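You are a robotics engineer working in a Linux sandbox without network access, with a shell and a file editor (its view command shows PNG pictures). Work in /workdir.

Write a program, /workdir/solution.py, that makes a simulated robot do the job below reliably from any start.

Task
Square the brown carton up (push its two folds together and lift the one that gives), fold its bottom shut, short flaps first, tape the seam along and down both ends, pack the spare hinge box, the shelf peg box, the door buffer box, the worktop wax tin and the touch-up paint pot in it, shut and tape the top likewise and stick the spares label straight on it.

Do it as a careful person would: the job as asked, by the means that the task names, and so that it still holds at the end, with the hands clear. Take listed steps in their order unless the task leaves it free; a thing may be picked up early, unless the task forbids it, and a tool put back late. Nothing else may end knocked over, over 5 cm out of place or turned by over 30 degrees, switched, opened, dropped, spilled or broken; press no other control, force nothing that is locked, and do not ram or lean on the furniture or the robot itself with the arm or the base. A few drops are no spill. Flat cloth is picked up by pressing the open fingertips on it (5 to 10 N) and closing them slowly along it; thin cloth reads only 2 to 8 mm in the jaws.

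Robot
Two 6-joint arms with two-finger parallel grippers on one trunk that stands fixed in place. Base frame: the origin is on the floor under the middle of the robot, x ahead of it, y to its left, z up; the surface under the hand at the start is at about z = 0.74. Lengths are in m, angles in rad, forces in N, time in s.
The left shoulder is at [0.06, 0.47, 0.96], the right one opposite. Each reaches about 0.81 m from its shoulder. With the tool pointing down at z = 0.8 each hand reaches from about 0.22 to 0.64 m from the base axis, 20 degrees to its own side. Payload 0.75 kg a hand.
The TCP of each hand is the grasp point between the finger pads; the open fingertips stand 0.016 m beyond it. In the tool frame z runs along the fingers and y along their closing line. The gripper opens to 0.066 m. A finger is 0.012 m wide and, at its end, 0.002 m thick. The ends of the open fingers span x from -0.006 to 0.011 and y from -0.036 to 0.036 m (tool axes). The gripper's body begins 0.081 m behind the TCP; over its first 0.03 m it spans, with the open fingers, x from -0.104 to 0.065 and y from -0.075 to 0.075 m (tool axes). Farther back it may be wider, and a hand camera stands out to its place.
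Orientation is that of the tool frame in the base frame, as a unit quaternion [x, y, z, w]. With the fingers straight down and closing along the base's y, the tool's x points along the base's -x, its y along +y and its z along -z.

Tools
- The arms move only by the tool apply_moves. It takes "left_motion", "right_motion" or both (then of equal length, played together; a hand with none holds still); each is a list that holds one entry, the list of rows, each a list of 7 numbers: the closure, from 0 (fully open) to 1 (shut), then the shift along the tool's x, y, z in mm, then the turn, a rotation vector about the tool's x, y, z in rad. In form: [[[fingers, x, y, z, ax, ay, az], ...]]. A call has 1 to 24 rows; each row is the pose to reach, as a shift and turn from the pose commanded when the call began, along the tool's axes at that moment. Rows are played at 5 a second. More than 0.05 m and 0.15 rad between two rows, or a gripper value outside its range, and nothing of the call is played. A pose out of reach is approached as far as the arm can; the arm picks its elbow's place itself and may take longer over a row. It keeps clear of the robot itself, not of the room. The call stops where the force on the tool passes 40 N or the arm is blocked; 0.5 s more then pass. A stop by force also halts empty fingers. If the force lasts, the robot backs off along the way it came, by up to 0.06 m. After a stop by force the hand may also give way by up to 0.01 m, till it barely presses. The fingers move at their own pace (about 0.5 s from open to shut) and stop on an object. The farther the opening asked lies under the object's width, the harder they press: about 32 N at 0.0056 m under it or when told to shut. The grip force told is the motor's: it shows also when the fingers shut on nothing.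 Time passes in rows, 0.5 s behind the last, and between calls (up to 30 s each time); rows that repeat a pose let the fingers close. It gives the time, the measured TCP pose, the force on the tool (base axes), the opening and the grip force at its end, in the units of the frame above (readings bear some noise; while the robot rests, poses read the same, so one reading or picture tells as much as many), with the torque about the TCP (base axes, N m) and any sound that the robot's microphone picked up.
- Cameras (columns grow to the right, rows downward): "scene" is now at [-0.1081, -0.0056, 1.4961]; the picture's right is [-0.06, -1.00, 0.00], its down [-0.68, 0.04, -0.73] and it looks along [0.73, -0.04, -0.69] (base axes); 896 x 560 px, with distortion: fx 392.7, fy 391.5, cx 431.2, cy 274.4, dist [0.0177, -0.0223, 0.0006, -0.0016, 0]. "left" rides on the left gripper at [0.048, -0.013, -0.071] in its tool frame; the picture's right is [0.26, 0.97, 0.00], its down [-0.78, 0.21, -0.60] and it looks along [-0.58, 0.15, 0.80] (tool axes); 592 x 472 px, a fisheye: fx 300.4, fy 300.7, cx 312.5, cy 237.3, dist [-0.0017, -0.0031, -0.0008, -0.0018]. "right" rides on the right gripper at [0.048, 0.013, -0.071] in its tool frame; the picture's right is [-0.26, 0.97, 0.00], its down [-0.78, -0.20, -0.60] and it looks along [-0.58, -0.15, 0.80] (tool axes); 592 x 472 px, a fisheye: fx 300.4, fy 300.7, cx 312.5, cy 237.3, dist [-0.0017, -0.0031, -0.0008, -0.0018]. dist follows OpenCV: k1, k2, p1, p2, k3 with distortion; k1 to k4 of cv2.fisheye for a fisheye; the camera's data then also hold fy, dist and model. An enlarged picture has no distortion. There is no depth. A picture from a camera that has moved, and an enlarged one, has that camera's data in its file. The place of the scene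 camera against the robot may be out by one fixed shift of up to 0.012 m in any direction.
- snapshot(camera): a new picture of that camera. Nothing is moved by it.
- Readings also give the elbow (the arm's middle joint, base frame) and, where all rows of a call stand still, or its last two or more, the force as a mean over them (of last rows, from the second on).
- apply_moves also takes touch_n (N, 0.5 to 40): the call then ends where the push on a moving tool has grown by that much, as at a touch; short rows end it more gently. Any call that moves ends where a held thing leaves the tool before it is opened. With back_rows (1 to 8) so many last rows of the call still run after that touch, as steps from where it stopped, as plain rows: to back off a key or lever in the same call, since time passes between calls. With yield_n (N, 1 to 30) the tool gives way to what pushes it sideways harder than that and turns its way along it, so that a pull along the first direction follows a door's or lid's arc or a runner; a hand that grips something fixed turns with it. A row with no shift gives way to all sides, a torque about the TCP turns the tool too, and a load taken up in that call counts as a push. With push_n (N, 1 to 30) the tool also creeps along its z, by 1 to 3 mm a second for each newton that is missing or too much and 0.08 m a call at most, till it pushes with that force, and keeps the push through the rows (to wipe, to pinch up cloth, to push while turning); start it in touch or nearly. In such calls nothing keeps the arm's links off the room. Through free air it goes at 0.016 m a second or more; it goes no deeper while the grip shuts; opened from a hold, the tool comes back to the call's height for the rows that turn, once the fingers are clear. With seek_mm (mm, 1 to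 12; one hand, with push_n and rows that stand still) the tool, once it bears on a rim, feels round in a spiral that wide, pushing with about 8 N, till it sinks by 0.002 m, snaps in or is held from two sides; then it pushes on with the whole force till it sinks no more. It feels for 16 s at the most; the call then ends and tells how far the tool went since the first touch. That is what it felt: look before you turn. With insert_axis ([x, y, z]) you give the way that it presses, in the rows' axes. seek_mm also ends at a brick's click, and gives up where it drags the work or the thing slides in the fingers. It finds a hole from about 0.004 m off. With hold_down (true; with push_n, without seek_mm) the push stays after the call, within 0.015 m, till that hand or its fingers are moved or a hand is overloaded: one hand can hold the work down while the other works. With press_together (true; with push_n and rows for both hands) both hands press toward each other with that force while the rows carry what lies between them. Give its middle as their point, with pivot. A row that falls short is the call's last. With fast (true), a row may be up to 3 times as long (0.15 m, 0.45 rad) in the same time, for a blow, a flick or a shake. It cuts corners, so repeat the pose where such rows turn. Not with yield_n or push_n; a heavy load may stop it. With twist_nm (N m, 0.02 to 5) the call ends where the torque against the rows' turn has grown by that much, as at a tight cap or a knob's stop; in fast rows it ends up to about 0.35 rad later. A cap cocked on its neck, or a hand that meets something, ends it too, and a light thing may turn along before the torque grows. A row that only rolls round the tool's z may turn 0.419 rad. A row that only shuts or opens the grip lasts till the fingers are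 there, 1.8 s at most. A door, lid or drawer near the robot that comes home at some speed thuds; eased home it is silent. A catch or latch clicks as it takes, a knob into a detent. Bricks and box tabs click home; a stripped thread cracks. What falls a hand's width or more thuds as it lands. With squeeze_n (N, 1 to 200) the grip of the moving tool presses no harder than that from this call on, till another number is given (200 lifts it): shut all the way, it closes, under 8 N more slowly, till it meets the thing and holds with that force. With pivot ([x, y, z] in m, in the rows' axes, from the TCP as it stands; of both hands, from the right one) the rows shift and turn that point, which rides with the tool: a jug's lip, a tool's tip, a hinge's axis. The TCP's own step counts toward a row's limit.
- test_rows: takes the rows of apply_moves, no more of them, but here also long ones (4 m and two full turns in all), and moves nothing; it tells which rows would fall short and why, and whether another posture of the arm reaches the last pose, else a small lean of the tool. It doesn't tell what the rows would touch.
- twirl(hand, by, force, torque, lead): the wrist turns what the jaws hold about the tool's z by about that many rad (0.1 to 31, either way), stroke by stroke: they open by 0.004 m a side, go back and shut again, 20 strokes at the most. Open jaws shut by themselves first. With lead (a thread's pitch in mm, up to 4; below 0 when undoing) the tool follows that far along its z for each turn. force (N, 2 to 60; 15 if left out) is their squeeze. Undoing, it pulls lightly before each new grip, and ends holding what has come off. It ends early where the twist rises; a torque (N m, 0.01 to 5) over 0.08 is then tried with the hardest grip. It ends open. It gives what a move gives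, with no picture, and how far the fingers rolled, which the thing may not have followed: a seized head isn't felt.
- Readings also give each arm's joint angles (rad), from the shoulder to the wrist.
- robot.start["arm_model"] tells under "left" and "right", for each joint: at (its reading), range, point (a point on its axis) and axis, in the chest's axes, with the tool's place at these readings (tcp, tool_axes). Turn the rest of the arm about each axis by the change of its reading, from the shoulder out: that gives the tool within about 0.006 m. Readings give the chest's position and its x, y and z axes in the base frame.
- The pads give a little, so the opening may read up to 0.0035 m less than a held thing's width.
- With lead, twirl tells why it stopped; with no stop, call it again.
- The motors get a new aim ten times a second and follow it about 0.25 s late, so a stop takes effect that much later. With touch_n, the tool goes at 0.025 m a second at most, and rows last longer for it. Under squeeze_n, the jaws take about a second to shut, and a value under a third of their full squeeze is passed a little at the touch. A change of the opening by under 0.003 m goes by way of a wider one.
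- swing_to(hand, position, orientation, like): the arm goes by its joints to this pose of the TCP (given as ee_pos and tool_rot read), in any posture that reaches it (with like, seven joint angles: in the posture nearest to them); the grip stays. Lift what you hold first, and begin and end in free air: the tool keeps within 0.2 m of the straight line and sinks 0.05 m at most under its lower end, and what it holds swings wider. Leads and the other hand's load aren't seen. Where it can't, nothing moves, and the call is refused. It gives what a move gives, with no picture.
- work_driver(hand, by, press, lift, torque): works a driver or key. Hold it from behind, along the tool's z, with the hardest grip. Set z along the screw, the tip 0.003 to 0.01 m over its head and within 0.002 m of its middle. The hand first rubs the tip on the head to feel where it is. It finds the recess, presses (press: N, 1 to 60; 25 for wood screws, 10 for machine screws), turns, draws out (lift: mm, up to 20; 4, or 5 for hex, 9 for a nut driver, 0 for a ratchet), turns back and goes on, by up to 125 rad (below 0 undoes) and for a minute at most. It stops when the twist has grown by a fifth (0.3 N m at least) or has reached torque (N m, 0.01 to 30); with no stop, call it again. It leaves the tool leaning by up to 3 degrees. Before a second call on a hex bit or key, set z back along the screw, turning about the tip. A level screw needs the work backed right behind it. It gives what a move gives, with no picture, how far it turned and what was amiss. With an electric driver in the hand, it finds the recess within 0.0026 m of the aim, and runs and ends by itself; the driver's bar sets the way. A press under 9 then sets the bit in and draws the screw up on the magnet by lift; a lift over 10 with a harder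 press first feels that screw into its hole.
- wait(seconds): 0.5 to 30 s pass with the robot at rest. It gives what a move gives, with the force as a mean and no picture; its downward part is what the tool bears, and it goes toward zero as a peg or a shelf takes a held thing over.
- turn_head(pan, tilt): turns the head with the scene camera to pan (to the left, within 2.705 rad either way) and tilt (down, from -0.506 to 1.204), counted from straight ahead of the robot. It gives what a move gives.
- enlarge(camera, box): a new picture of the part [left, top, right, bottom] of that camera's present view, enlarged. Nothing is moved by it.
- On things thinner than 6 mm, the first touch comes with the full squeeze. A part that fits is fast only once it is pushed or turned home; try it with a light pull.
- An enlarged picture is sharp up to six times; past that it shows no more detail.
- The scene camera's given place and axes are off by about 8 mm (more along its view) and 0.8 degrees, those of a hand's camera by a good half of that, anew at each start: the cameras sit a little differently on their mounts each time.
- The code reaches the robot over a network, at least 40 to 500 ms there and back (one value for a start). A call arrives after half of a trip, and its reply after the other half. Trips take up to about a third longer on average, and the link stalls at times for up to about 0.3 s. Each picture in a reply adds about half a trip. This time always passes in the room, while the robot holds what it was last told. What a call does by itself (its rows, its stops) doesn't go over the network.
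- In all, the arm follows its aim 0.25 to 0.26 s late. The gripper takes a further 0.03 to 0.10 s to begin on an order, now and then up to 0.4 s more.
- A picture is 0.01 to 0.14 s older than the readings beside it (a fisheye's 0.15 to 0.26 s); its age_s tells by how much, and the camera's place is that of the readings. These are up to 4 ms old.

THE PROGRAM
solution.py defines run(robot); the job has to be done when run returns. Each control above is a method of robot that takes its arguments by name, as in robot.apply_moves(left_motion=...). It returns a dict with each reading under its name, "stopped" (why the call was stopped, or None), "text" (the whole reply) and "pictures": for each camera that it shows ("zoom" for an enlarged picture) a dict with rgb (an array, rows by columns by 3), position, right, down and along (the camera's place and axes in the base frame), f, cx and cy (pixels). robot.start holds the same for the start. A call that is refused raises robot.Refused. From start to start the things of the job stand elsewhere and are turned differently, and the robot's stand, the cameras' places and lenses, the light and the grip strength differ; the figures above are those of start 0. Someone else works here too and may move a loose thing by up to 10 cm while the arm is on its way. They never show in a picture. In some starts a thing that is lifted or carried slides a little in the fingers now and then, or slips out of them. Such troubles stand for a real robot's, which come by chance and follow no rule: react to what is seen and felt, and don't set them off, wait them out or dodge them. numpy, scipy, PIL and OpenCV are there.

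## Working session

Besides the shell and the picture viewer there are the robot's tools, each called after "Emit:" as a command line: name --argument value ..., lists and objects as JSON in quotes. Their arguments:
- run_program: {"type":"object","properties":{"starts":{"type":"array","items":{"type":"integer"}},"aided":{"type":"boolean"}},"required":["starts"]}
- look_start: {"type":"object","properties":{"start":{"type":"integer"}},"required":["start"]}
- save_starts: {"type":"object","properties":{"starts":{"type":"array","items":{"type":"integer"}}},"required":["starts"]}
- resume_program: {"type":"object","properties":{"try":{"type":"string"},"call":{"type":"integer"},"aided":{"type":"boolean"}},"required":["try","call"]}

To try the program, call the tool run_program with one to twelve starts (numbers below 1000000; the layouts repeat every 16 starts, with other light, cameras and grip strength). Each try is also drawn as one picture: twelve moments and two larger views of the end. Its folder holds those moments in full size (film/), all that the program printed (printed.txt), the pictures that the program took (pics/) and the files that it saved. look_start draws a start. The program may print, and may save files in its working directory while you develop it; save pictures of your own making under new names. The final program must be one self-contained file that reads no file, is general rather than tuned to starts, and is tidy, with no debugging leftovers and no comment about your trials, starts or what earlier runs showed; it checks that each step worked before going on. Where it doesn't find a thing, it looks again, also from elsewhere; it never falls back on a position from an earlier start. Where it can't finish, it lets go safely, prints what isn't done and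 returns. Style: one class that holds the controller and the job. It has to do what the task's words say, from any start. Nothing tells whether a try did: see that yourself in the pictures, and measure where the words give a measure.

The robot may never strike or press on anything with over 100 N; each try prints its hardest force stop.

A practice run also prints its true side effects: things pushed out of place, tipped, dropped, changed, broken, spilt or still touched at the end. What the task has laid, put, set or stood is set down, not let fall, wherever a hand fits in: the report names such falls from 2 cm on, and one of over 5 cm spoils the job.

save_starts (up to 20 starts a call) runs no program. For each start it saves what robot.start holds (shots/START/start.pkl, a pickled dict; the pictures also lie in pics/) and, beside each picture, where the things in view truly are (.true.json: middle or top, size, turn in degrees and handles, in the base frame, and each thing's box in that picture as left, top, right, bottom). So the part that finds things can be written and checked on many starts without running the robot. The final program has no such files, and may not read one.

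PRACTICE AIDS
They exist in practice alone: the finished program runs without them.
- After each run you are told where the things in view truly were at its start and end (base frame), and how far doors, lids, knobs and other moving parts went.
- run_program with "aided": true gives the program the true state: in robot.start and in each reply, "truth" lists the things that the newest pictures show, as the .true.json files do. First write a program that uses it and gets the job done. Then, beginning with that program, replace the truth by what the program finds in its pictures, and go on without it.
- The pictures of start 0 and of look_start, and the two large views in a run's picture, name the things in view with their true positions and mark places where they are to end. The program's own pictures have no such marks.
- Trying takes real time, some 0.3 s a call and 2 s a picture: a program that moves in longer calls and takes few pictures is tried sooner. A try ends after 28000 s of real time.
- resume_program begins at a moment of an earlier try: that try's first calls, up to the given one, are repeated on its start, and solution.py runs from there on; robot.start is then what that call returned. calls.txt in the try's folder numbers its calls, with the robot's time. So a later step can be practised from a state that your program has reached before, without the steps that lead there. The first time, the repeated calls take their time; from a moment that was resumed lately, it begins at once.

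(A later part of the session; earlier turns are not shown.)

```bash
cd /workdir; cat src/20_vision.py src/40_eyes.py
```

```text
# ---- pictures ----

def view_of(picture):
    eye = pose(picture["position"], np.transpose([picture["right"], picture["down"], picture["along"]]))
    return SimpleNamespace(eye=eye, f=picture["f"], centre=np.array([picture["cx"], picture["cy"]]),
                           size=np.array(picture["rgb"].shape[1::-1]))


def project(view, points):
    local = (points - view.eye[:3, 3]) @ view.eye[:3, :3]
    return local[..., :2] / local[..., 2:] * view.f + view.centre


def sight(view, pixels, z):
    """Where the rays through pixels meet the level plane at z."""
    plane = (np.asarray(pixels, float) - view.centre) / view.f
    rays = np.concatenate([plane, np.ones_like(plane[..., :1])], axis=-1) @ view.eye[:3, :3].T
    return view.eye[:3, 3] + rays * (z - view.eye[2, 3]) / rays[..., 2:]


def pixels_per_metre(view, point):
    return view.f / ((point - view.eye[:3, 3]) @ view.eye[:3, 2])


def sample(image, pixels):
    """The values of an image at pixels; zero outside it."""
    cols, rows = np.moveaxis(np.round(pixels).astype(int), -1, 0)
    inside = (cols >= 0) & (rows >= 0) & (cols < image.shape[1]) & (rows < image.shape[0])
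    values = image[rows * inside, cols * inside]
    return values * (inside if image.ndim == 2 else inside[..., None])


def tones(rgb):
    """Logarithms of red over green, of blue over green and of green."""
    light = np.log(cv2.GaussianBlur(rgb.astype(np.float32), (0, 0), 1.0) + 6)
    return np.dstack([light[..., 0] - light[..., 1], light[..., 2] - light[..., 1], light[..., 1]])


def coloured(view, colour):
    """The pixels of a colour, told by their tone against that of the table."""
    return COLOURS[colour](*np.moveaxis(view.tones, -1, 0))


def blobs(mask, join, least):
    """The pixels of each patch of a mask with more than least of them, largest first; join bridges print."""
    mask = cv2.morphologyEx(mask.astype(np.uint8), cv2.MORPH_OPEN, np.ones((2, 2), np.uint8), anchor=(1, 1))
    size = int(join) + 1
    _, labels = cv2.connectedComponents(cv2.dilate(mask, np.ones((size, size), np.uint8)))
    counts = np.bincount(labels[mask > 0], minlength=1)
    return [np.argwhere((labels == k) & (mask > 0))[:, ::-1] - 0.5 for k in np.argsort(-counts) if counts[k] > least]


def with_print(view, pixels, scale):
    """The pixels of a coloured thing with its white stripes and its shaded rim."""
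    apart = np.ones(view.size[::-1], np.uint8)
    apart[tuple(pixels.astype(int).T[::-1])] = 0
    apart = cv2.distanceTransform(apart, cv2.DIST_L2, 3) / scale
    rim = (apart < 0.001) & (np.hypot(view.tones[..., 0], view.tones[..., 1]) > 0.25)
    return np.argwhere(rim | (apart < 0.005) & coloured(view, "white"))[:, ::-1]


def extent(pixels):
    """How far a set of pixels reaches in each direction of the compass."""
    return (pixels @ COMPASS).max(axis=-2)


def block(size):
    return np.array(list(product((-0.5, 0.5), repeat=3))) * size


def drum(diameter, height, count=36):
    rim = np.array([heading(a) for a in np.linspace(0, 2 * np.pi, count, endpoint=False)]) * diameter / 2
    return np.vstack([rim - height / 2 * Z, rim + height / 2 * Z])


def fit_outline(sights, starts, doubt):
    """The pose, within doubt of one of the starts, at which convex parts have the outlines seen, and the misfit.

    A sight is a view, the pose of whatever carries the thing, and the pixels and the corners of one part.
    """
    sights = [(view, T, extent(pixels) + 0.5, corners) for view, T, pixels, corners in sights]

    def misses(x, start):
        S = start @ nudge(x * doubt)
        return np.concatenate([(extent(project(view, put(T @ S, corners))) - wanted) * 1000
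                               / pixels_per_metre(view, (T @ S)[:3, 3]) for view, T, wanted, corners in sights] + [x])

    fits = [(least_squares(misses, np.zeros(6), loss="cauchy", args=(start,), max_nfev=40), start) for start in starts]
    best, start = min(fits, key=lambda pair: pair[0].cost)
    return start @ nudge(best.x * doubt), np.percentile(np.abs(best.fun[:-6]), 70) / 1000


def outline(view, points, margin=0.0):
    """The mask of a convex solid, grown by a margin in metres."""
    hull = cv2.convexHull(project(view, points).astype(np.int32))
    mask = cv2.fillConvexPoly(np.zeros(view.size[::-1], np.uint8), hull, 1)
    return cv2.polylines(mask, [hull], True, 1, int(2 * margin * pixels_per_metre(view, points[0])) + 1) > 0


def still_there(view, colour, points):
    """Whether a colour fills what shows of the outline of a solid, and keeps within it."""
    mask = cv2.morphologyEx(coloured(view, colour).astype(np.uint8), cv2.MORPH_OPEN, np.ones((3, 3))) > 0
    inside, around = outline(view, points), outline(view, points, 0.02) & ~outline(view, points, 0.004)
    missing = 0.4 * (inside & ~view.hidden).sum() - (inside & mask).sum()
    return max(missing, (around & mask).sum()) < 0.04 * inside.sum()


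def edge_field(view, blur):
    """Nearness to an edge, faint or strong, as harmonics of the edge's direction."""
    if not view.fields:
        light = np.log(cv2.GaussianBlur(view.rgb.astype(np.float32), (0, 0), 1.1) + 10)
        slope = cv2.Sobel(light, -1, 1, 0) + 1j * cv2.Sobel(light, -1, 0, 1)
        twice = (slope ** 2).sum(axis=-1).astype(np.complex64)
        power = np.abs(twice) + 1e-9
        twice /= power
        weight = power / (cv2.dilate(power, np.ones((5, 5))) + 12 * np.median(power)) * ~view.hidden
        view.fields[0] = np.dstack([twice.real, twice.imag, (twice ** 2).real, (twice ** 2).imag]) * weight[..., None]
    if blur not in view.fields:
        view.fields[blur] = cv2.GaussianBlur(view.fields[0], (0, 0), blur)
    return view.fields[blur]


def edge_support(view, lines, blur=1.0):
    """For short lines in the room (..., 2, 3), how well each lies on an edge of the picture: about 0 to 1."""
    ends = project(view, lines)
    across = (ends[..., 1, :] - ends[..., 0, :]) @ [1j, -1]
    twice = (across / (np.abs(across) + 1e-9)) ** 2
    field = sample(edge_field(view, blur), ends.mean(axis=-2))
    return (field[..., 0] * twice.real + field[..., 1] * twice.imag
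            + field[..., 2] * (twice ** 2).real + field[..., 3] * (twice ** 2).imag) * 0.6


def fit_edges(view, model, start, spread, tries=1500):
    """The parameters, within spread of start, that lay the lines of model best on the picture's edges.

    model turns rows of parameters into lines; many guesses are bred against ever sharper edges.
    """
    rng, start, spread = np.random.default_rng(1), np.asarray(start, float), np.asarray(spread, float)
    ends = project(view, model(np.vstack([start, start + 0.01 * np.diag(spread)])))
    across = (ends[0, :, 1] - ends[0, :, 0]) @ [[0, 1], [-1, 0]]
    moves = ((ends[1:] - ends[0]).mean(axis=2) * across).sum(axis=-1) / (np.linalg.norm(across, axis=-1) + 1e-9) * 100
    stiffness = moves @ moves.T / moves.shape[1]
    guesses = np.vstack([np.zeros_like(start), rng.uniform(-1, 1, (tries, len(start)))])
    widest = np.sqrt(np.linalg.eigvalsh(stiffness).max())
    for blur in (b for b in (11, 8, 8, 5.6, 5.6, 4, 4, 2.8, 2.8, 2, 2, 1.4, 1.4, 1, 1, 1, 1) if b < max(widest / 4, 3)):
        scores = np.concatenate([edge_support(view, model(start + spread * part), blur).mean(axis=1)
                                 for part in np.array_split(guesses, len(guesses) // 500 + 1)])
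        best = guesses[np.argsort(-scores)[:max(8, len(guesses) // 30)]]
        shape = np.linalg.cholesky(np.linalg.inv(stiffness / blur ** 2 + 9 * np.eye(len(start))))
        strides = rng.normal(size=(len(best), 20, len(start))) * rng.uniform(0.1, 1, (len(best), 20, 1))
        guesses = np.vstack([best, np.clip(best[:, None] + strides @ shape.T, -1, 1).reshape(-1, len(start))])
    return start + spread * best[0], scores.max()


def dashes(edges, length=0.012):
    """Edges cut into short lines."""
    cuts = [np.linspace(a, b, int(np.linalg.norm(np.subtract(b, a)) / length) + 2) for a, b in edges]
    return np.concatenate([np.stack([c[:-1], c[1:]], axis=1) for c in cuts])


def rims(faces):
    return dashes([edge for face in faces for edge in zip(face, np.roll(face, 1, axis=0))])


def unhidden(view, points, faces):
    """Which points the camera sees past some parallelograms."""
    eye = view.eye[:3, 3]
    frames = np.stack([faces[:, 1] - faces[:, 0], faces[:, 3] - faces[:, 0], faces[:, 0] - eye], axis=-1)
    u, v, depth = np.einsum("fij,pj->ifp", np.linalg.pinv(frames), points - eye)
    return ~((depth > 1.002) & (u > 0) & (u < depth) & (v > 0) & (v < depth)).any(axis=0)


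def finger_marks(view, T, gap):
    """The fingertips that show as dark wedges near where they should: their places on the tool and in the picture."""
    dark = (np.clip((-view.tones[..., 2] - 0.35) / 0.4, 0, 1) * (np.abs(view.tones[..., 0] + 0.12) < 0.33))
    scale = pixels_per_metre(view, T[:3, 3])
    reach, slack, fingers = int(0.035 * scale), int(0.005 * scale), []
    for side in (1, -1):
        shape = (FINGER + gap / 2 * Y) * [1, side, 1]
        corners = project(view, put(T, shape))
        end = corners[:4].mean(axis=0)
        r = int(min(0.02 * scale, 0.8 * np.linalg.norm(corners[4:].mean(axis=0) - end)))
        wedge, disc = np.zeros((2, 2 * r + 1, 2 * r + 1), np.uint8)
        cv2.fillConvexPoly(wedge, cv2.convexHull(((corners - end + r) * 16).astype(np.int32)), 1, shift=4)
        weight = (cv2.circle(disc, (r, r), r, 1, -1) * cv2.dilate(wedge, np.ones((21, 21)))).astype(np.float32)
        patch = cv2.getRectSubPix(dark.astype(np.float32), (2 * (r + reach) + 1,) * 2, end.tolist())
        misfit = 1 + cv2.matchTemplate(patch, weight * (1 - 2 * wedge.astype(np.float32)), cv2.TM_CCORR) / (weight * wedge).sum()
        fingers.append((shape[:4].mean(axis=0), end, misfit))
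    both = sum(np.minimum(ndimage.minimum_filter(misfit, slack), 0.35) + 0.01 * misfit for _, _, misfit in fingers)
    near = np.zeros(both.shape, bool)
    near[np.unravel_index(both.argmin(), both.shape)] = True
    near = ndimage.maximum_filter(near, 2 * slack)
    return [(point, end + ndimage.minimum_position(misfit, near)[::-1] - reach)
            for point, end, misfit in fingers if misfit[near].min() < 0.2]


def fit_errors(sightings, touches):
    """The errors of both arms' joints and of the camera's place, from fingertips seen and touches on the table."""
    doubt = np.r_[np.full(12, 0.03), np.full(3, 0.01), np.full(3, 0.012)]

    def misses(errors):
        back, out = inverse(nudge(errors[12:], WORK)), []
        for k, q, view, point, pixel in sightings:
            place = put(back @ forward(HANDS[k], q + errors[6 * k:6 * k + 6]), point)
            out += list((project(view, place) - pixel) / pixels_per_metre(view, place))
        out += [2 * (finger_ends(forward(HANDS[k], q + errors[6 * k:6 * k + 6]))[:, 2].min() - TABLE) for k, q in touches]
        return np.r_[np.divide(out, 0.0007), errors / doubt]

    errors = np.zeros(18)
    for loss in ("soft_l1", "cauchy"):
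        fit = least_squares(misses, errors, x_scale=doubt, loss=loss, ftol=1e-4)
        errors = fit.x
    return errors, 0.0007 * np.median(np.abs(fit.fun[:-18]))


# ---- the carton ----

def carton_faces(upper, lower):
    """The outer and inner faces of the walls, then of the upper and the lower flaps, each far, left, near, right.

    A corner is (a, b, height), and lies in the plan at the complex place a + b exp(i angle between the walls).
    """
    faces = []
    for end, bends in ((0, [0] * 4), (1, upper), (-1, lower)):
        for side, bend in enumerate(bends):
            long, way = side % 2, 1 if side < 2 else -1
            run, out = np.array([[1, 0, 0], [1j * way, 0, 0]] if long else [[0, 1, 0], [0, -1j * way, 0]])
            middle = way * (WIDTH * Y if long else LENGTH * X)
            run = run * ((LENGTH if long else WIDTH) - 0.003 * abs(end))
            if end:
                root = middle + end * HINGE[long] * Z
                rise = FLAP * (end * np.cos(bend) * Z - np.sin(bend) * out)
                out = np.cos(bend) * out + end * np.sin(bend) * Z
            else:
                root, rise = middle - HINGE[long] * Z, 2 * HINGE[long] * Z
            face = np.array([root - run, root + run, root + run + rise, root - run + rise])
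            faces += [face + BOARD * out, face]
    return np.array(faces)


def carton_points(points, rows, height):
    """Model points in the room for each row (x, y, yaw, angle); with no height of its middle, the carton lies."""
    x, y, yaw, angle = np.reshape(np.transpose(rows), (4, -1) + (1,) * (points.ndim - 1))
    plan, z = points[..., 0] + points[..., 1] * np.exp(1j * angle), points[..., 2].real
    if height is None:
        plan = plan + WIDTH * np.exp(1j * angle)
        plan, z, height = plan.real + 1j * z, plan.imag, TABLE + BOARD
    plan = plan * np.exp(1j * yaw)
    return np.stack(np.broadcast_arrays(plan.real + x, plan.imag + y, z + height), axis=-1)


def carton_lines(view, faces, row, height, only=slice(None)):
    """The edges of the faces, or only of some, that the camera can see."""
    lines, solid = rims(faces[only]), carton_points(faces, [row], height)[0]
    return lines[unhidden(view, carton_points(lines, [row], height)[0].mean(axis=1), solid)]


def fit_carton(view, faces, row, height, spread):
    """Where the carton is, within spread of row, and how well its edges that no arm hides fit there."""
    tries = int(np.clip(np.prod(1 + np.array(spread) / [0.008, 0.008, 0.06, 0.12]) * 2, 600, 20000))
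    for stride, spread, tries in ((4, spread, tries), (1, np.minimum(spread, [0.005, 0.005, 0.04, 0.06]), 300)):
        lines = carton_lines(view, faces, row, height)[::stride]
        row, _ = fit_edges(view, lambda rows: carton_points(lines, rows, height), row, spread, tries)
    return row, edge_fit(view, carton_points(lines, [row], height)[0])


def edge_fit(view, lines, least=30):
    """The mean support of the lines that no arm hides; few lines count for less."""
    free = sample(~view.hidden, project(view, lines.mean(axis=1)))
    return edge_support(view, lines[free]).sum() / max(free.sum(), least)


    # ---- looking ----

    def look(self, middle, half):
        """An enlarged view of what lies within half of a point."""
        correction = nudge(self.camera_error, WORK)
        whole = SimpleNamespace(**{**vars(self.scene), "eye": correction @ self.scene.eye})
        middle = np.asarray(middle, float)
        size = np.minimum(half * pixels_per_metre(whole, middle) * np.array([1, 0.8]), np.divide(whole.size, 2))
        centre = np.clip(project(whole, middle), size, whole.size - size)
        box = np.r_[centre - size, centre + size].round().astype(int).tolist()
        picture = self.call("enlarge", camera="scene", box=box)["pictures"]["zoom"]
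        view = view_of(picture)
        view.eye, view.rgb, view.fields = correction @ view.eye, picture["rgb"], {}
        view.tones = tones(view.rgb) - self.table_tones
        solid = cv2.morphologyEx(coloured(view, "dark").astype(np.uint8), cv2.MORPH_OPEN, np.ones((9, 9)))
        view.hidden = cv2.dilate(solid, np.ones((9, 9))) > 0
        return view

    def park(self, *hands):
        for hand in hands or HANDS:
            if np.linalg.norm(self.aim[hand][:3, 3] - PARKS[hand]) > 0.01:
                self.travel(hand, tool(PARKS[hand], -Z, Y))

    def face_table(self):
        self.things["leaflet"] = (pose([0.85, -0.3, 0.9]), np.array([0.27, 0.4, 0.2]))
        self.things["unseen"] = (pose([0.5, 0, TABLE]), np.array([0.5, 1, 0.08]))
        self.park()
        self.call("turn_head", pan=-0.22, tilt=0.9)
        picture = self.call("snapshot", camera="scene")["pictures"]["scene"]
        self.scene = view_of(picture)
        spots = np.mgrid[0.35:0.55:0.01, -0.5:0.3:0.01, TABLE:1].reshape(3, -1).T
        self.table_tones = np.median(sample(tones(picture["rgb"]), project(self.scene, spots)), axis=0)

    def showing(self, hand, low, high, least_dip):
        """A free pose, between two heights, in which the camera sees both fingertips."""
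        side, eye = 1 if hand == "left" else -1, self.scene.eye[:3, 3]
        for _ in range(3000):
            x, y, z, dip, yaw, roll = self.rng.uniform([self.edge + 0.04, -0.15, low, least_dip, -120, -120],
                                                       [0.55, 0.35 if side > 0 else 0.6, high, 90, 30, 120])
            T = tip([x, side * y, z], dipped(heading(rad(side * yaw)), dip), heading(rad(side * yaw + 90)))
            T = turned(T, T[:3, 2], rad(roll), T[:3, 3])
            T = shift(T, (z - finger_ends(T)[:, 2].min()) * Z)
            room, track = best_track(hand, [shift(T, 0.05 * Z), T])
            if room > 0.3 and (self.clearances(hand, track, 0).min(axis=0)[1:] > 0.025).all():
                middles, radii = arm_balls(hand, track[-1:], hand_balls(0)[4:])
                rays = np.array([unit(end - eye) for end in finger_ends(T)])
                apart = np.linalg.norm(np.cross(middles[0, :, None] - eye, rays), axis=-1) - radii[:, None]
                if apart.min() > 0.012 and (middles[0, :, 2] - radii).min() > TABLE + 0.012:
                    return T
        raise Trouble(f"no place to show the {hand} fingers")

    def calibrate(self, count, touch):
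        """Show the fingertips to the camera, in the air or on the table, and find its errors and those of the joints."""
        for k, hand in enumerate(HANDS):
            self.grip(0, hand)
            shown = 0
            for _ in range(2 * count):
                T = self.showing(hand, *((TABLE, TABLE, 65) if touch else (0.85, 1.02, 15)))
                self.travel(hand, [shift(T, 0.05 * Z), T] if touch else T)
                if touch and self.touch_table(hand, T):
                    self.touches.append((k, self.joints(hand) - self.offset[hand]))
                view = self.look(T[:3, 3], 0.11)
                marks = finger_marks(view, self.at(hand), self.gap(hand))
                view = SimpleNamespace(eye=inverse(nudge(self.camera_error, WORK)) @ view.eye, f=view.f, centre=view.centre)
                self.sightings += [(k, self.joints(hand) - self.offset[hand], view, *mark) for mark in marks]
                if touch:
                    self.go(hand, shift(T, 0.05 * Z))
                shown += bool(marks)
                if shown == count:
                    break
            self.park(hand)
        errors, misfit = fit_errors(self.sightings, self.touches)
        if misfit > 0.002 or len(self.sightings) < 20:
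            raise Trouble("the arms and the camera do not agree")
        self.camera_error = errors[12:]
        for hand, offset in zip(HANDS, errors.reshape(3, 6)):
            self.offset[hand], self.q[hand] = offset, self.q[hand] + offset - self.offset[hand]
            self.aim[hand] = forward(hand, self.q[hand])

    def touch_table(self, hand, T):
        self.go(hand, shift(T, 0.01 * Z), step=0.015)
        for depth in (0.004, 0.009, 0.014):
            self.go(hand, shift(T, -depth * Z), step=0.0025)
            if self.lag(hand)[2] > 0.003:
                return True
        return False

    def survey(self):
        """Find everything on the table."""
        self.park()
        self.find_furniture()
        for name in GOODS:
            if name not in self.packed:
                self.find_good(name)
        self.find_label()
        self.find_gun()
        self.find_carton()
        self.things.pop("unseen", None)

    def find_furniture(self):
        """The table's near edge, and the leaflet that stands at its back."""
        view = self.look([0.5, -0.1, TABLE], 0.7)
        spots = np.mgrid[0.2:0.42:0.002, -0.6:0.3:0.01, TABLE:1].transpose(1, 2, 3, 0)[:, :, 0]
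        wood = (np.abs(sample(view.tones, project(view, spots))) < [0.12, 0.15, 0.2]).all(axis=-1)
        self.edge = np.median(spots[np.cumsum(wood - 0.5, axis=0).argmin(axis=0), 0, 0])
        feet = [sight(view, pixels, TABLE) for pixels in blobs(coloured(view, "white"), 3, 300)]
        feet = [p[(p[:, 0] > 0.4) & (p[:, 0] < 0.85) & (np.abs(p[:, 1] + 0.25) < 0.45)] for p in feet]
        feet = [p for p in feet if len(p) > 300 and np.ptp(p[:, 1]) > 0.22]
        if feet:
            points = min(feet, key=lambda p: p[:, 0].min())
            depths = {yaw: points @ heading(yaw) for yaw in rad(np.arange(-40, 41))}
            yaw = max(depths, key=lambda yaw: (depths[yaw] < depths[yaw].min() + 0.015).sum())
            local = put(inverse(flat([0, 0, 0], yaw)), points[depths[yaw] < depths[yaw].min() + 0.02])
            middle = put(flat([0, 0, 0], yaw), [local[:, 0].min() + 0.1, (local[:, 1].min() + local[:, 1].max()) / 2, 0.87])
            self.things["leaflet"] = (flat(middle, yaw), np.array([0.1, np.ptp(local[:, 1]) / 2 + 0.005, 0.13]))

    def search(self, name, colour, z, fit, half):
        """Look for a thing where it was last seen, then at each patch of its colour, then with the arms away."""
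        for attempt in range(3):
            if attempt == 0 and name in self.things:
                places = [self.things[name][0][:3, 3]]
            else:
                if attempt == 2:
                    self.park()
                view = self.look([0.48, -0.12, TABLE], 0.66)
                patches = blobs(coloured(view, colour), 3, (0.012 * pixels_per_metre(view, WORK)) ** 2)
                places = [sight(view, pixels.mean(axis=0), z) for pixels in patches]
                places = [p for p in places if self.edge - 0.03 < p[0] < 0.8 and -0.8 < p[1] < 0.6
                          and box_distance(*self.things["leaflet"], p) > 0][:4]
            for place in places:
                view = self.look(place, half)
                scale = pixels_per_metre(view, place)
                for pixels in blobs(coloured(view, colour), 0.005 * scale, (0.015 * scale) ** 2)[:3]:
                    found = fit(view, pixels, sight(view, pixels.mean(axis=0), z))
                    if found is not None:
                        return found
        raise Trouble(f"the {name} is not to be seen")

    def find_good(self, name):
        colour, size, is_round = GOODS[name]
        solid = drum(size[0], size[2]) if is_round else block(size)

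        def fit(view, pixels, middle):
            whole, best, least = with_print(view, pixels, pixels_per_metre(view, middle)), None, 0.003
            for order in ([0, 1, 2], [0, 2, 1], [1, 2, 0]):
                corners, upright = solid[:, order], is_round and order[2] == 2
                starts = [flat([*middle[:2], TABLE + size[order[2]] / 2], k * np.pi / 4) for k in range(1 if upright else 4)]
                T, misfit = fit_outline([(view, np.eye(4), whole, corners)], starts, LEVEL_DOUBT)
                if misfit < least:
                    best, least = SimpleNamespace(T=T, size=size[order], corners=corners, round=upright), misfit - 0.001
                if least < 0.0003:
                    break
            return best

        good = self.goods[name] = self.search(name, colour, TABLE + size[2] / 2, fit, 0.13)
        self.things[name] = (good.T, good.size / 2)
        return good

    def find_label(self):
        """The label on its feeder; its x axis points into the feeder."""

        def fit(view, pixels, middle):
            starts = [flat(middle, yaw) for yaw in (-0.5, 0, 0.5)]
            T, misfit = fit_outline([(view, np.eye(4), pixels, block(LABEL))], starts, LEVEL_DOUBT)
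            return flat(T[:3, 3], wrap(yaw_of(T), np.pi)) if misfit < 0.003 else None

        self.label = self.search("label feeder", "white", TABLE + 0.075, fit, 0.15)
        self.things["label feeder"] = (along(self.label, [0.0145, 0, -0.037]), np.array([0.0715, 0.06, 0.039]))

    def find_gun(self):
        def fit(view, pixels, middle):
            scale = pixels_per_metre(view, middle)
            blue = blobs(coloured(view, "bluish"), 2, (0.03 * scale) ** 2)
            away = [sight(view, part.mean(axis=0), middle[2]) - middle for part in blue]
            hubs, handles = ([k for k, d in enumerate(away) if near < np.linalg.norm(d) < far] for near, far in ((0, 0.06), (0.09, 0.17)))
            if hubs and handles:
                parts = [(pixels, drum(0.106, 0.05) + ROLL), (blue[hubs[0]], drum(0.072, 0) + ROLL + 0.024 * Z),
                         (blue[handles[0]], block([0.124, 0.02, 0.03]) + HANDLE)]
                start = along(flat(middle, np.arctan2(*-away[handles[0]][1::-1]) - 0.2), -ROLL * [1, 1, 0])
                T, misfit = fit_outline([(view, np.eye(4), *part) for part in parts], [start], LEVEL_DOUBT)
                return T if misfit < 0.003 else None

        self.gun = self.search("tape gun", "tape", TABLE + 0.029, fit, 0.24)
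        self.things["tape gun"] = (self.gun, np.array([0.155, 0.064, 0.029]))
```

```bash
cd /workdir; cat src/50_goods.py src/60_carton.py
```

```text
    # ---- the goods ----

    def grips(self, good, depth=0.022, leans=(0, 15, -15, 30, -30, 42, -42, 52, -52)):
        """Tool poses in the frame of a good that hold it across its short side."""
        yaws = rad(np.arange(0, 360, 20)) if good.round else (0, np.pi)
        height = max(good.size[2] / 2 - depth, 0.007 - good.size[2] / 2)
        return [along(tip(height * Z, dipped(heading(yaw), 90 - lean), heading(yaw + np.pi / 2)), [-0.003, 0, 0])
                for lean in leans for yaw in yaws]

    def way_to(self, hand, name, grips):
        """The way down to a good by the best of some grips, and the closure of the jaws for it."""
        good = self.goods[name]
        opening = max(0, 1 - (good.size[1] + 0.018) / JAW)
        paths = [[shift(T, 0.045 * Z), T] for T in (good.T @ grip for grip in grips)]
        return self.choose(hand, paths, opening, (name, *HANDS), near=0.012), opening

    def pick(self, hand, name, grips):
        """Lift a good by the best of some grips; gives the grip."""
        good = self.goods[name]
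        (above, T), opening = self.way_to(hand, name, grips)
        self.closure[hand] = opening
        self.travel(hand, [above, T])
        if not still_there(self.look(good.T[:3, 3], 0.1), GOODS[name][0], put(good.T, good.corners)):
            raise Trouble(f"the {name} has moved")
        for height in (good.size[2] / 2, 0):
            self.go(hand, shift(T, height * Z), step=0.008)
            if self.lag(hand)[2] > 0.005:
                raise Trouble(f"the fingers came down on the {name}")
        self.grip(1, hand)
        if abs(self.gap(hand) + 0.0015 - good.size[1]) > 0.006:
            self.grip(opening, hand)
            raise Trouble(f"the {name} is not in the jaws")
        grip = inverse(good.T) @ T
        del self.things[name]
        self.held[hand] = SimpleNamespace(name=name, home=T, opening=opening)
        self.load[hand] = (0.8, np.array([[*inverse(grip)[:3, 3], np.linalg.norm(good.size[:2]) / 2]]))
        self.go(hand, above, step=0.015)
        return grip

    def set_down(self, hand, path, opening=None):
        """Bring what a hand holds along a path to rest, let go, and go back the same way."""
        self.travel(hand, path)
        if self.gap(hand) < 0.01:
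            raise Slip(f"the {self.held[hand].name} has slipped out")
        self.go(hand, path[1:-1] + [shift(path[-1], 0.012 * Z)], step=0.015)
        self.go(hand, shift(path[-1], -0.002 * Z), step=0.004)
        del self.load[hand]
        self.grip(self.held.pop(hand).opening if opening is None else opening, hand)
        self.go(hand, path[-2::-1], step=0.015)

    def free_spots(self, name, xs, ys):
        """Places on the table with room for a good and for fingers round it, the roomiest first."""
        spots = np.array([(x, y, TABLE + self.goods[name].size[2] / 2) for y in ys for x in xs if x > self.edge + 0.05])
        room = np.min([box_distance(*box, spots) for other, box in self.things.items() if other != name], axis=0)
        order = np.argsort(-np.minimum(room, 0.085), kind="stable")
        return spots[order[room[order] > 0.05]][:12]

    def shift_good(self, hand, name, spots, yaws):
        """Carry a good to one of some spots on the table."""
        good = self.goods[name]
        grip = self.pick(hand, name, self.grips(good))
        goals = [flat(spot, yaw) @ grip for spot in spots for yaw in yaws]
        balls = self.load.pop(hand)
        path = self.choose(hand, [[shift(T, 0.045 * Z), T] for T in goals] + [[self.aim[hand], self.held[hand].home]], 0)
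        self.load[hand] = balls
        good.T = path[-1] @ inverse(grip)
        self.set_down(hand, path)
        self.things[name] = (good.T, good.size / 2)

    def clear_away(self, name):
        """Stand a good to the left of where the carton is worked on."""
        good = self.find_good(name)
        if good.T[1, 3] - good.size[0] / 2 > 0.1:
            return
        any_yaw = rad(np.arange(0, 360, 45))
        try:
            self.way_to("left", name, self.grips(good))
        except Trouble:
            self.park("left")
            self.shift_good("right", name, self.free_spots(name, np.arange(0.27, 0.44, 0.02), (0.04, 0.02, 0.06, 0, 0.08, -0.02)), any_yaw)
            self.park("right")
            self.find_good(name)
        self.shift_good("left", name, self.free_spots(name, np.arange(0.3, 0.58, 0.02), np.arange(0.2, 0.47, 0.02)), any_yaw)

    # ---- seeing the carton ----

    def frame(self):
        """The carton's middle on the table, and the level directions along and across it."""
        x, y, yaw, _ = self.carton.row
        return np.array([x, y, TABLE]), heading(yaw), heading(yaw + np.pi / 2)

    def faces(self):
        return carton_faces(self.carton.upper, self.carton.lower)

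    def solid(self):
        return carton_points(self.faces(), [self.carton.row], self.carton.height)[0]

    def note_carton(self):
        """Enter the carton's body and its upper flaps among the things to keep clear of."""
        solid, level = self.solid(), flat([0, 0, 0], self.carton.row[2])
        body = put(inverse(level), (solid if self.carton.height is None else solid[np.r_[:8, 16:24]]).reshape(-1, 3))
        self.things["carton"] = (along(level, (body.min(axis=0) + body.max(axis=0)) / 2), np.ptp(body, axis=0) / 2)
        for name, face in zip(FLAPS, solid[8:16:2]):
            self.things.pop(name, None)
            if self.carton.height is not None:
                run, rise = face[1] - face[0], face[3] - face[0]
                self.things[name] = (tool(face.mean(axis=0), run, rise), np.array([0.002, FLAP / 2, np.linalg.norm(run) / 2]))

    def see_carton(self, shifted=0.012, turned_by=4, sheared=0, least=0.2):
        """Fit the carton anew, within so much of where it is thought to be; gives the view."""
        points = self.solid().reshape(-1, 3)
        middle = (points.min(axis=0) + points.max(axis=0)) / 2
        view = self.look(middle, 0.25 + shifted)
        spread = [shifted, shifted, rad(turned_by), rad(sheared) + 1e-4]
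        row, fit = fit_carton(view, self.faces(), self.carton.row, self.carton.height, spread)
        if fit < least:
            raise Trouble("the carton is not as it should be")
        self.carton.row = row
        self.note_carton()
        return view

    def find_carton(self):
        """Look widely for the carton; while it is open, it may lie or stand."""
        if self.carton is None:
            self.carton = SimpleNamespace(row=np.array([0.42, -0.2, rad(-85), rad(2)]), height=None, upper=np.zeros(4), lower=np.zeros(4))
            self.see_carton(0.15, 40)
        else:
            self.see_carton(0.11, 25)
        self.see_carton(0.006, 2)

    # ---- squaring it up ----

    def opening_paths(self, middle, yaw):
        """For a flat carton there, the choices for the hand that pins the lower layer and for the one that lifts."""
        a, b = heading(yaw), heading(yaw + np.pi / 2)
        pins, lifts = [], []
        for turn, roll in product((0, -20, -40), (1, -1)):
            way = heading(yaw + rad(90 + turn))
            T = tip(middle - 0.008 * a - 0.152 * b, dipped(way, 60), roll * np.cross(Z, way))
            T = shift(T, (TABLE - finger_ends(T, 0)[:, 2].min()) * Z)
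            pins.append([shift(T, 0.04 * Z), T, shift(T, 0.028 * b)])
        for turn, across, roll in product((0, -20, 20, -35), (-0.075, -0.03), (1, -1)):
            T = tip(middle + 0.305 * a + across * b, dipped(-heading(yaw + rad(turn)), 33), roll * Z, roll * 0.034)
            T = shift(T, (TABLE - finger_ends(T)[:, 2].min()) * Z)
            arc = [shift(T, 0.155 * ((np.cos(t) - 1) * a + np.sin(t) * Z) - 0.035 * a) for t in rad([0, 10, 20, 30, 40])]
            lifts.append([shift(T, 0.05 * Z), T] + arc)
        return pins, lifts

    def pressing_paths(self, middle, yaw, angle, goal):
        """The choices for the hand that stops the left fold and for the one that pushes the right fold up."""
        a, b = heading(yaw), heading(yaw + np.pi / 2)
        stops, pushes = [], []
        for turn, roll in product((20, 0, 40), (1, -1)):
            way = heading(yaw + rad(turn))
            T = tip(middle - 0.14 * a - 0.035 * b, dipped(way, 52), roll * np.cross(Z, way))
            T = shift(T, (TABLE - finger_ends(T, 0)[:, 2].min()) * Z)
            stops.append([shift(T, 0.04 * Z), T, shift(T, 0.02 * a)])
        for dip, roll in product((66, 74), (1, -1)):
            folds = [middle + LENGTH * a + (2 * WIDTH + 0.003) * (np.cos(t) * a + np.sin(t) * Z) for t in np.linspace(angle, goal, 7)]
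            arc = [tip(fold - 0.02 * b - 0.012 * Z, dipped(-a, dip), roll * a) for fold in folds]
            pushes.append([shift(arc[0], 0.02 * a + 0.04 * Z), shift(arc[0], 0.02 * a)] + arc)
        return stops, pushes

    def raising_paths(self, middle, yaw, angle):
        """The choices for taking the lying tube by a flap and standing it on end at the place of work."""
        a, b = heading(yaw), heading(yaw + np.pi / 2)
        wall = np.array([np.cos(angle), 0, np.sin(angle)])
        lying = pose(middle + BOARD * Z, np.column_stack([a, b, Z]))
        f, n = heading(WORK_YAW), heading(WORK_YAW + np.pi / 2)
        standing = pose(WORK + WIDTH * n + (INVERTED - TABLE) * Z, np.column_stack([-f, -Z, -n]))
        lying, standing = along(lying, WIDTH * wall), along(standing, WIDTH * wall)
        paths = []
        for swing, slant, roll in product((0, -0.4, 0.4), rad([42, 48, 54, 36, 30]), (-1, 1)):
            way = [lying, shift(lying, 0.03 * Z)]
            for t, z in zip(np.linspace(0, 1, 7)[1:], (0.9, 0.92, 0.925, 0.925, 0.92, 0.895)):
                T = between(lying, standing, t)
                way.append(shift(turned(T, Z, swing * np.sin(np.pi * t), T[:3, 3]), (z - T[2, 3]) * Z))
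            grip = tool([LENGTH + BOARD / 2, -0.108, 0], np.cos(slant) * Y - np.sin(slant) * wall, roll * np.cross(Y, wall))
            path = [T @ grip for T in way + [standing]]
            paths.append([shift(path[0], -0.05 * b + 0.03 * lying[:3, :3] @ wall)] + path + [along(path[-1], [0, 0, -0.05])])
        return paths

    def rate_site(self, middle, yaw):
        """How well the flat carton could be squared up there."""
        sheet = put(flat(middle, yaw), np.mgrid[-0.12:0.291:0.041, -0.135:0.136:0.045, 0.01:1].reshape(3, -1).T)
        if min(box_distance(*box, sheet).min() for name, box in self.things.items() if name != "carton") < 0.012:
            return -1.0
        pins, lifts = self.opening_paths(middle, yaw)
        if min(pins[0][1][0, 3], lifts[0][1][0, 3]) < self.edge + 0.02:
            return -1.0
        stops, pushes = self.pressing_paths(middle, yaw, rad(22), rad(80))
        worst = 1.0
        for hand, closure, paths in (("left", 1, pins), ("right", 0, lifts), ("left", 1, stops), ("right", 1, pushes),
                                     ("right", 0.4, self.raising_paths(middle, yaw, rad(60)))):
            best = -1.0
            for path in paths:
                best = max(best, self.rate(hand, path, closure, ("carton", *HANDS), 0.012))
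                if best >= worst:
                    break
            worst = min(worst, best)
            if worst < 0.3:
                break
        return worst

    def lay_ready(self):
        """Slide the flat carton to where both hands can work on it."""
        self.find_carton()
        sites = [(self.frame()[0], self.carton.row[2])]
        sites += [(np.array([x, y, TABLE]), rad(yaw)) for x, y, yaw
                  in product((0.48, 0.46, 0.5, 0.445, 0.52, 0.43), (-0.11, -0.13, -0.085, -0.155), (-90, -82, -98))]
        best, most = None, 0.3
        for site in sites:
            score = self.rate_site(*site)
            if score > most:
                best, most = site, score + 0.02
            if most > 0.85:
                break
        if best is None:
            raise Trouble("there is no room to open the carton")
        for _ in range(4):
            here, goal = flat(self.frame()[0], self.carton.row[2]), flat(*best)
            if steps(here, goal, 0.007, rad(2)) == 1:
                return
            touches = [tip([0.085, 0, 0.013], -Z, heading(turn)) for turn in rad([0, 180, 90, -90])]
            path = self.choose("right", [[shift(here @ T, 0.04 * Z), here @ T, goal @ T] for T in touches], 0, ("carton",))
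            self.closure["right"] = 0.0
            self.travel("right", path)
            self.see_carton(0.006, 2)
            self.go("right", [shift(path[1], 0.005 * Z), shift(path[1], -0.003 * Z)], step=0.008, push=[0 * Z, -10 * Z])
            self.go("right", shift(path[2], -0.003 * Z), step=0.008, turn=0.03, push=-10 * Z)
            self.by("right", 0.05 * Z)
            self.carton.row[:3] = *best[0][:2], best[1]
            self.park("right")
            self.see_carton(0.04, 20)
            self.see_carton(0.006, 2)

    def crack_open(self):
        """Pin the lower layer at its near edge and lift the fold that gives."""
        middle, a, b = self.frame()
        pins, lifts = self.opening_paths(middle, self.carton.row[2])
        lift = self.choose("right", lifts, 0, ("carton", "left"), near=0.012)
        pin = self.choose("left", pins, 1, ("carton", "right"), near=0.012)
        self.closure.update(left=1.0, right=0.0)
        self.travel("right", lift)
        self.travel("left", pin)
        self.see_carton(0.006, 2)
        for hand, path in (("right", lift), ("left", pin)):
            self.touch_table(hand, path[1])
            path[1:] = [shift(T, (self.at(hand)[2, 3] + 0.0005 - path[1][2, 3]) * Z) for T in path[1:]]
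            self.go(hand, path[1], step=0.004)
        self.go("right", lift[2], step=0.004)
        self.go("left", pin[2], step=0.004)
        self.go("left", pin[2], push=-9 * Z)
        self.go("right", lift[3:], step=0.012)
        self.call("wait", seconds=4)
        self.go("right", lift[4], step=0.012)
        self.by("right", 0.05 * a, step=0.008)
        self.go("left", [pin[2], shift(pin[2], 0.04 * Z - 0.03 * b)], step=0.008)
        self.park()
        self.carton.row += [*(0.012 * b - 0.005 * a)[:2], 0, rad(18)]
        self.see_carton(0.03, 8, 19)
        self.see_carton(0.006, 2, 3)
        if self.carton.row[3] < rad(14):
            raise Trouble("the carton has stayed flat")

    def press_folds(self):
        """Push the two folds together till the tube is nearly square."""
        middle, a, _ = self.frame()
        stops, pushes = self.pressing_paths(middle, *self.carton.row[2:], rad(82))
        push = self.choose("right", pushes, 1, ("carton", "left"), near=0.012)
        stop = self.choose("left", stops, 1, ("carton", "right"), near=0.012)
        self.closure.update(left=1.0, right=1.0)
        self.travel("left", stop)
        self.travel("right", push)
        self.see_carton(0.006, 2, 3)
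        self.move({"left": stop[1], "right": push[1]}, step=0.008)
        self.move({"left": stop[2], "right": push[2]}, step=0.005, push={"left": -4 * Z})
        self.move({"left": [stop[2]] * 6, "right": push[3:]}, step=0.008, push={"left": 3 * a - 4 * Z, "right": -3 * a})
        self.call("wait", seconds=4)
        self.go("right", [push[-2], shift(push[-3], 0.02 * a), shift(push[-3], 0.05 * a + 0.04 * Z)], step=0.01)
        self.go("left", [stop[1], stop[0]], step=0.008)
        self.park()
        self.carton.row[3] = rad(52)
        self.see_carton(0.03, 10, 28)
        self.see_carton(0.006, 2, 3)
        if self.carton.row[3] < rad(48):
            raise Trouble("the carton has not opened far enough")

    def stand_up(self):
        """Take the tube by a flap and stand it on its top."""
        angle = self.carton.row[3]
        path = self.choose("right", self.raising_paths(self.frame()[0], *self.carton.row[2:]), 0.4, ("carton",))
        self.closure["right"] = 0.3
        self.travel("right", path)
        self.see_carton(0.006, 2, 3)
        self.go("right", path[1], step=0.012)
        self.grip(1, "right")
        if self.gap("right") < 0.0008:
            raise Trouble("the flap is not in the jaws")
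        self.go("right", path[2:-2], step=0.02, turn=0.07)
        self.go("right", path[-2], step=0.005)
        wanted = WORK + WIDTH * (heading(WORK_YAW + np.pi / 2) - heading(WORK_YAW + angle))
        self.carton.row, self.carton.height = np.array([*wanted[:2], WORK_YAW, angle]), INVERTED
        self.see_carton(0.04, 12, 6)
        self.go("right", flat(wanted, WORK_YAW) @ inverse(flat(self.frame()[0], self.carton.row[2])) @ path[-2], step=0.006, turn=0.03)
        self.carton.row[:3] = *wanted[:2], WORK_YAW
        self.grip(0.3, "right")
        self.go("right", along(self.aim["right"], [0, 0, -0.05]), step=0.012)
        self.note_carton()
        self.park("right")
        self.see_carton(0.03, 10, 8)
```

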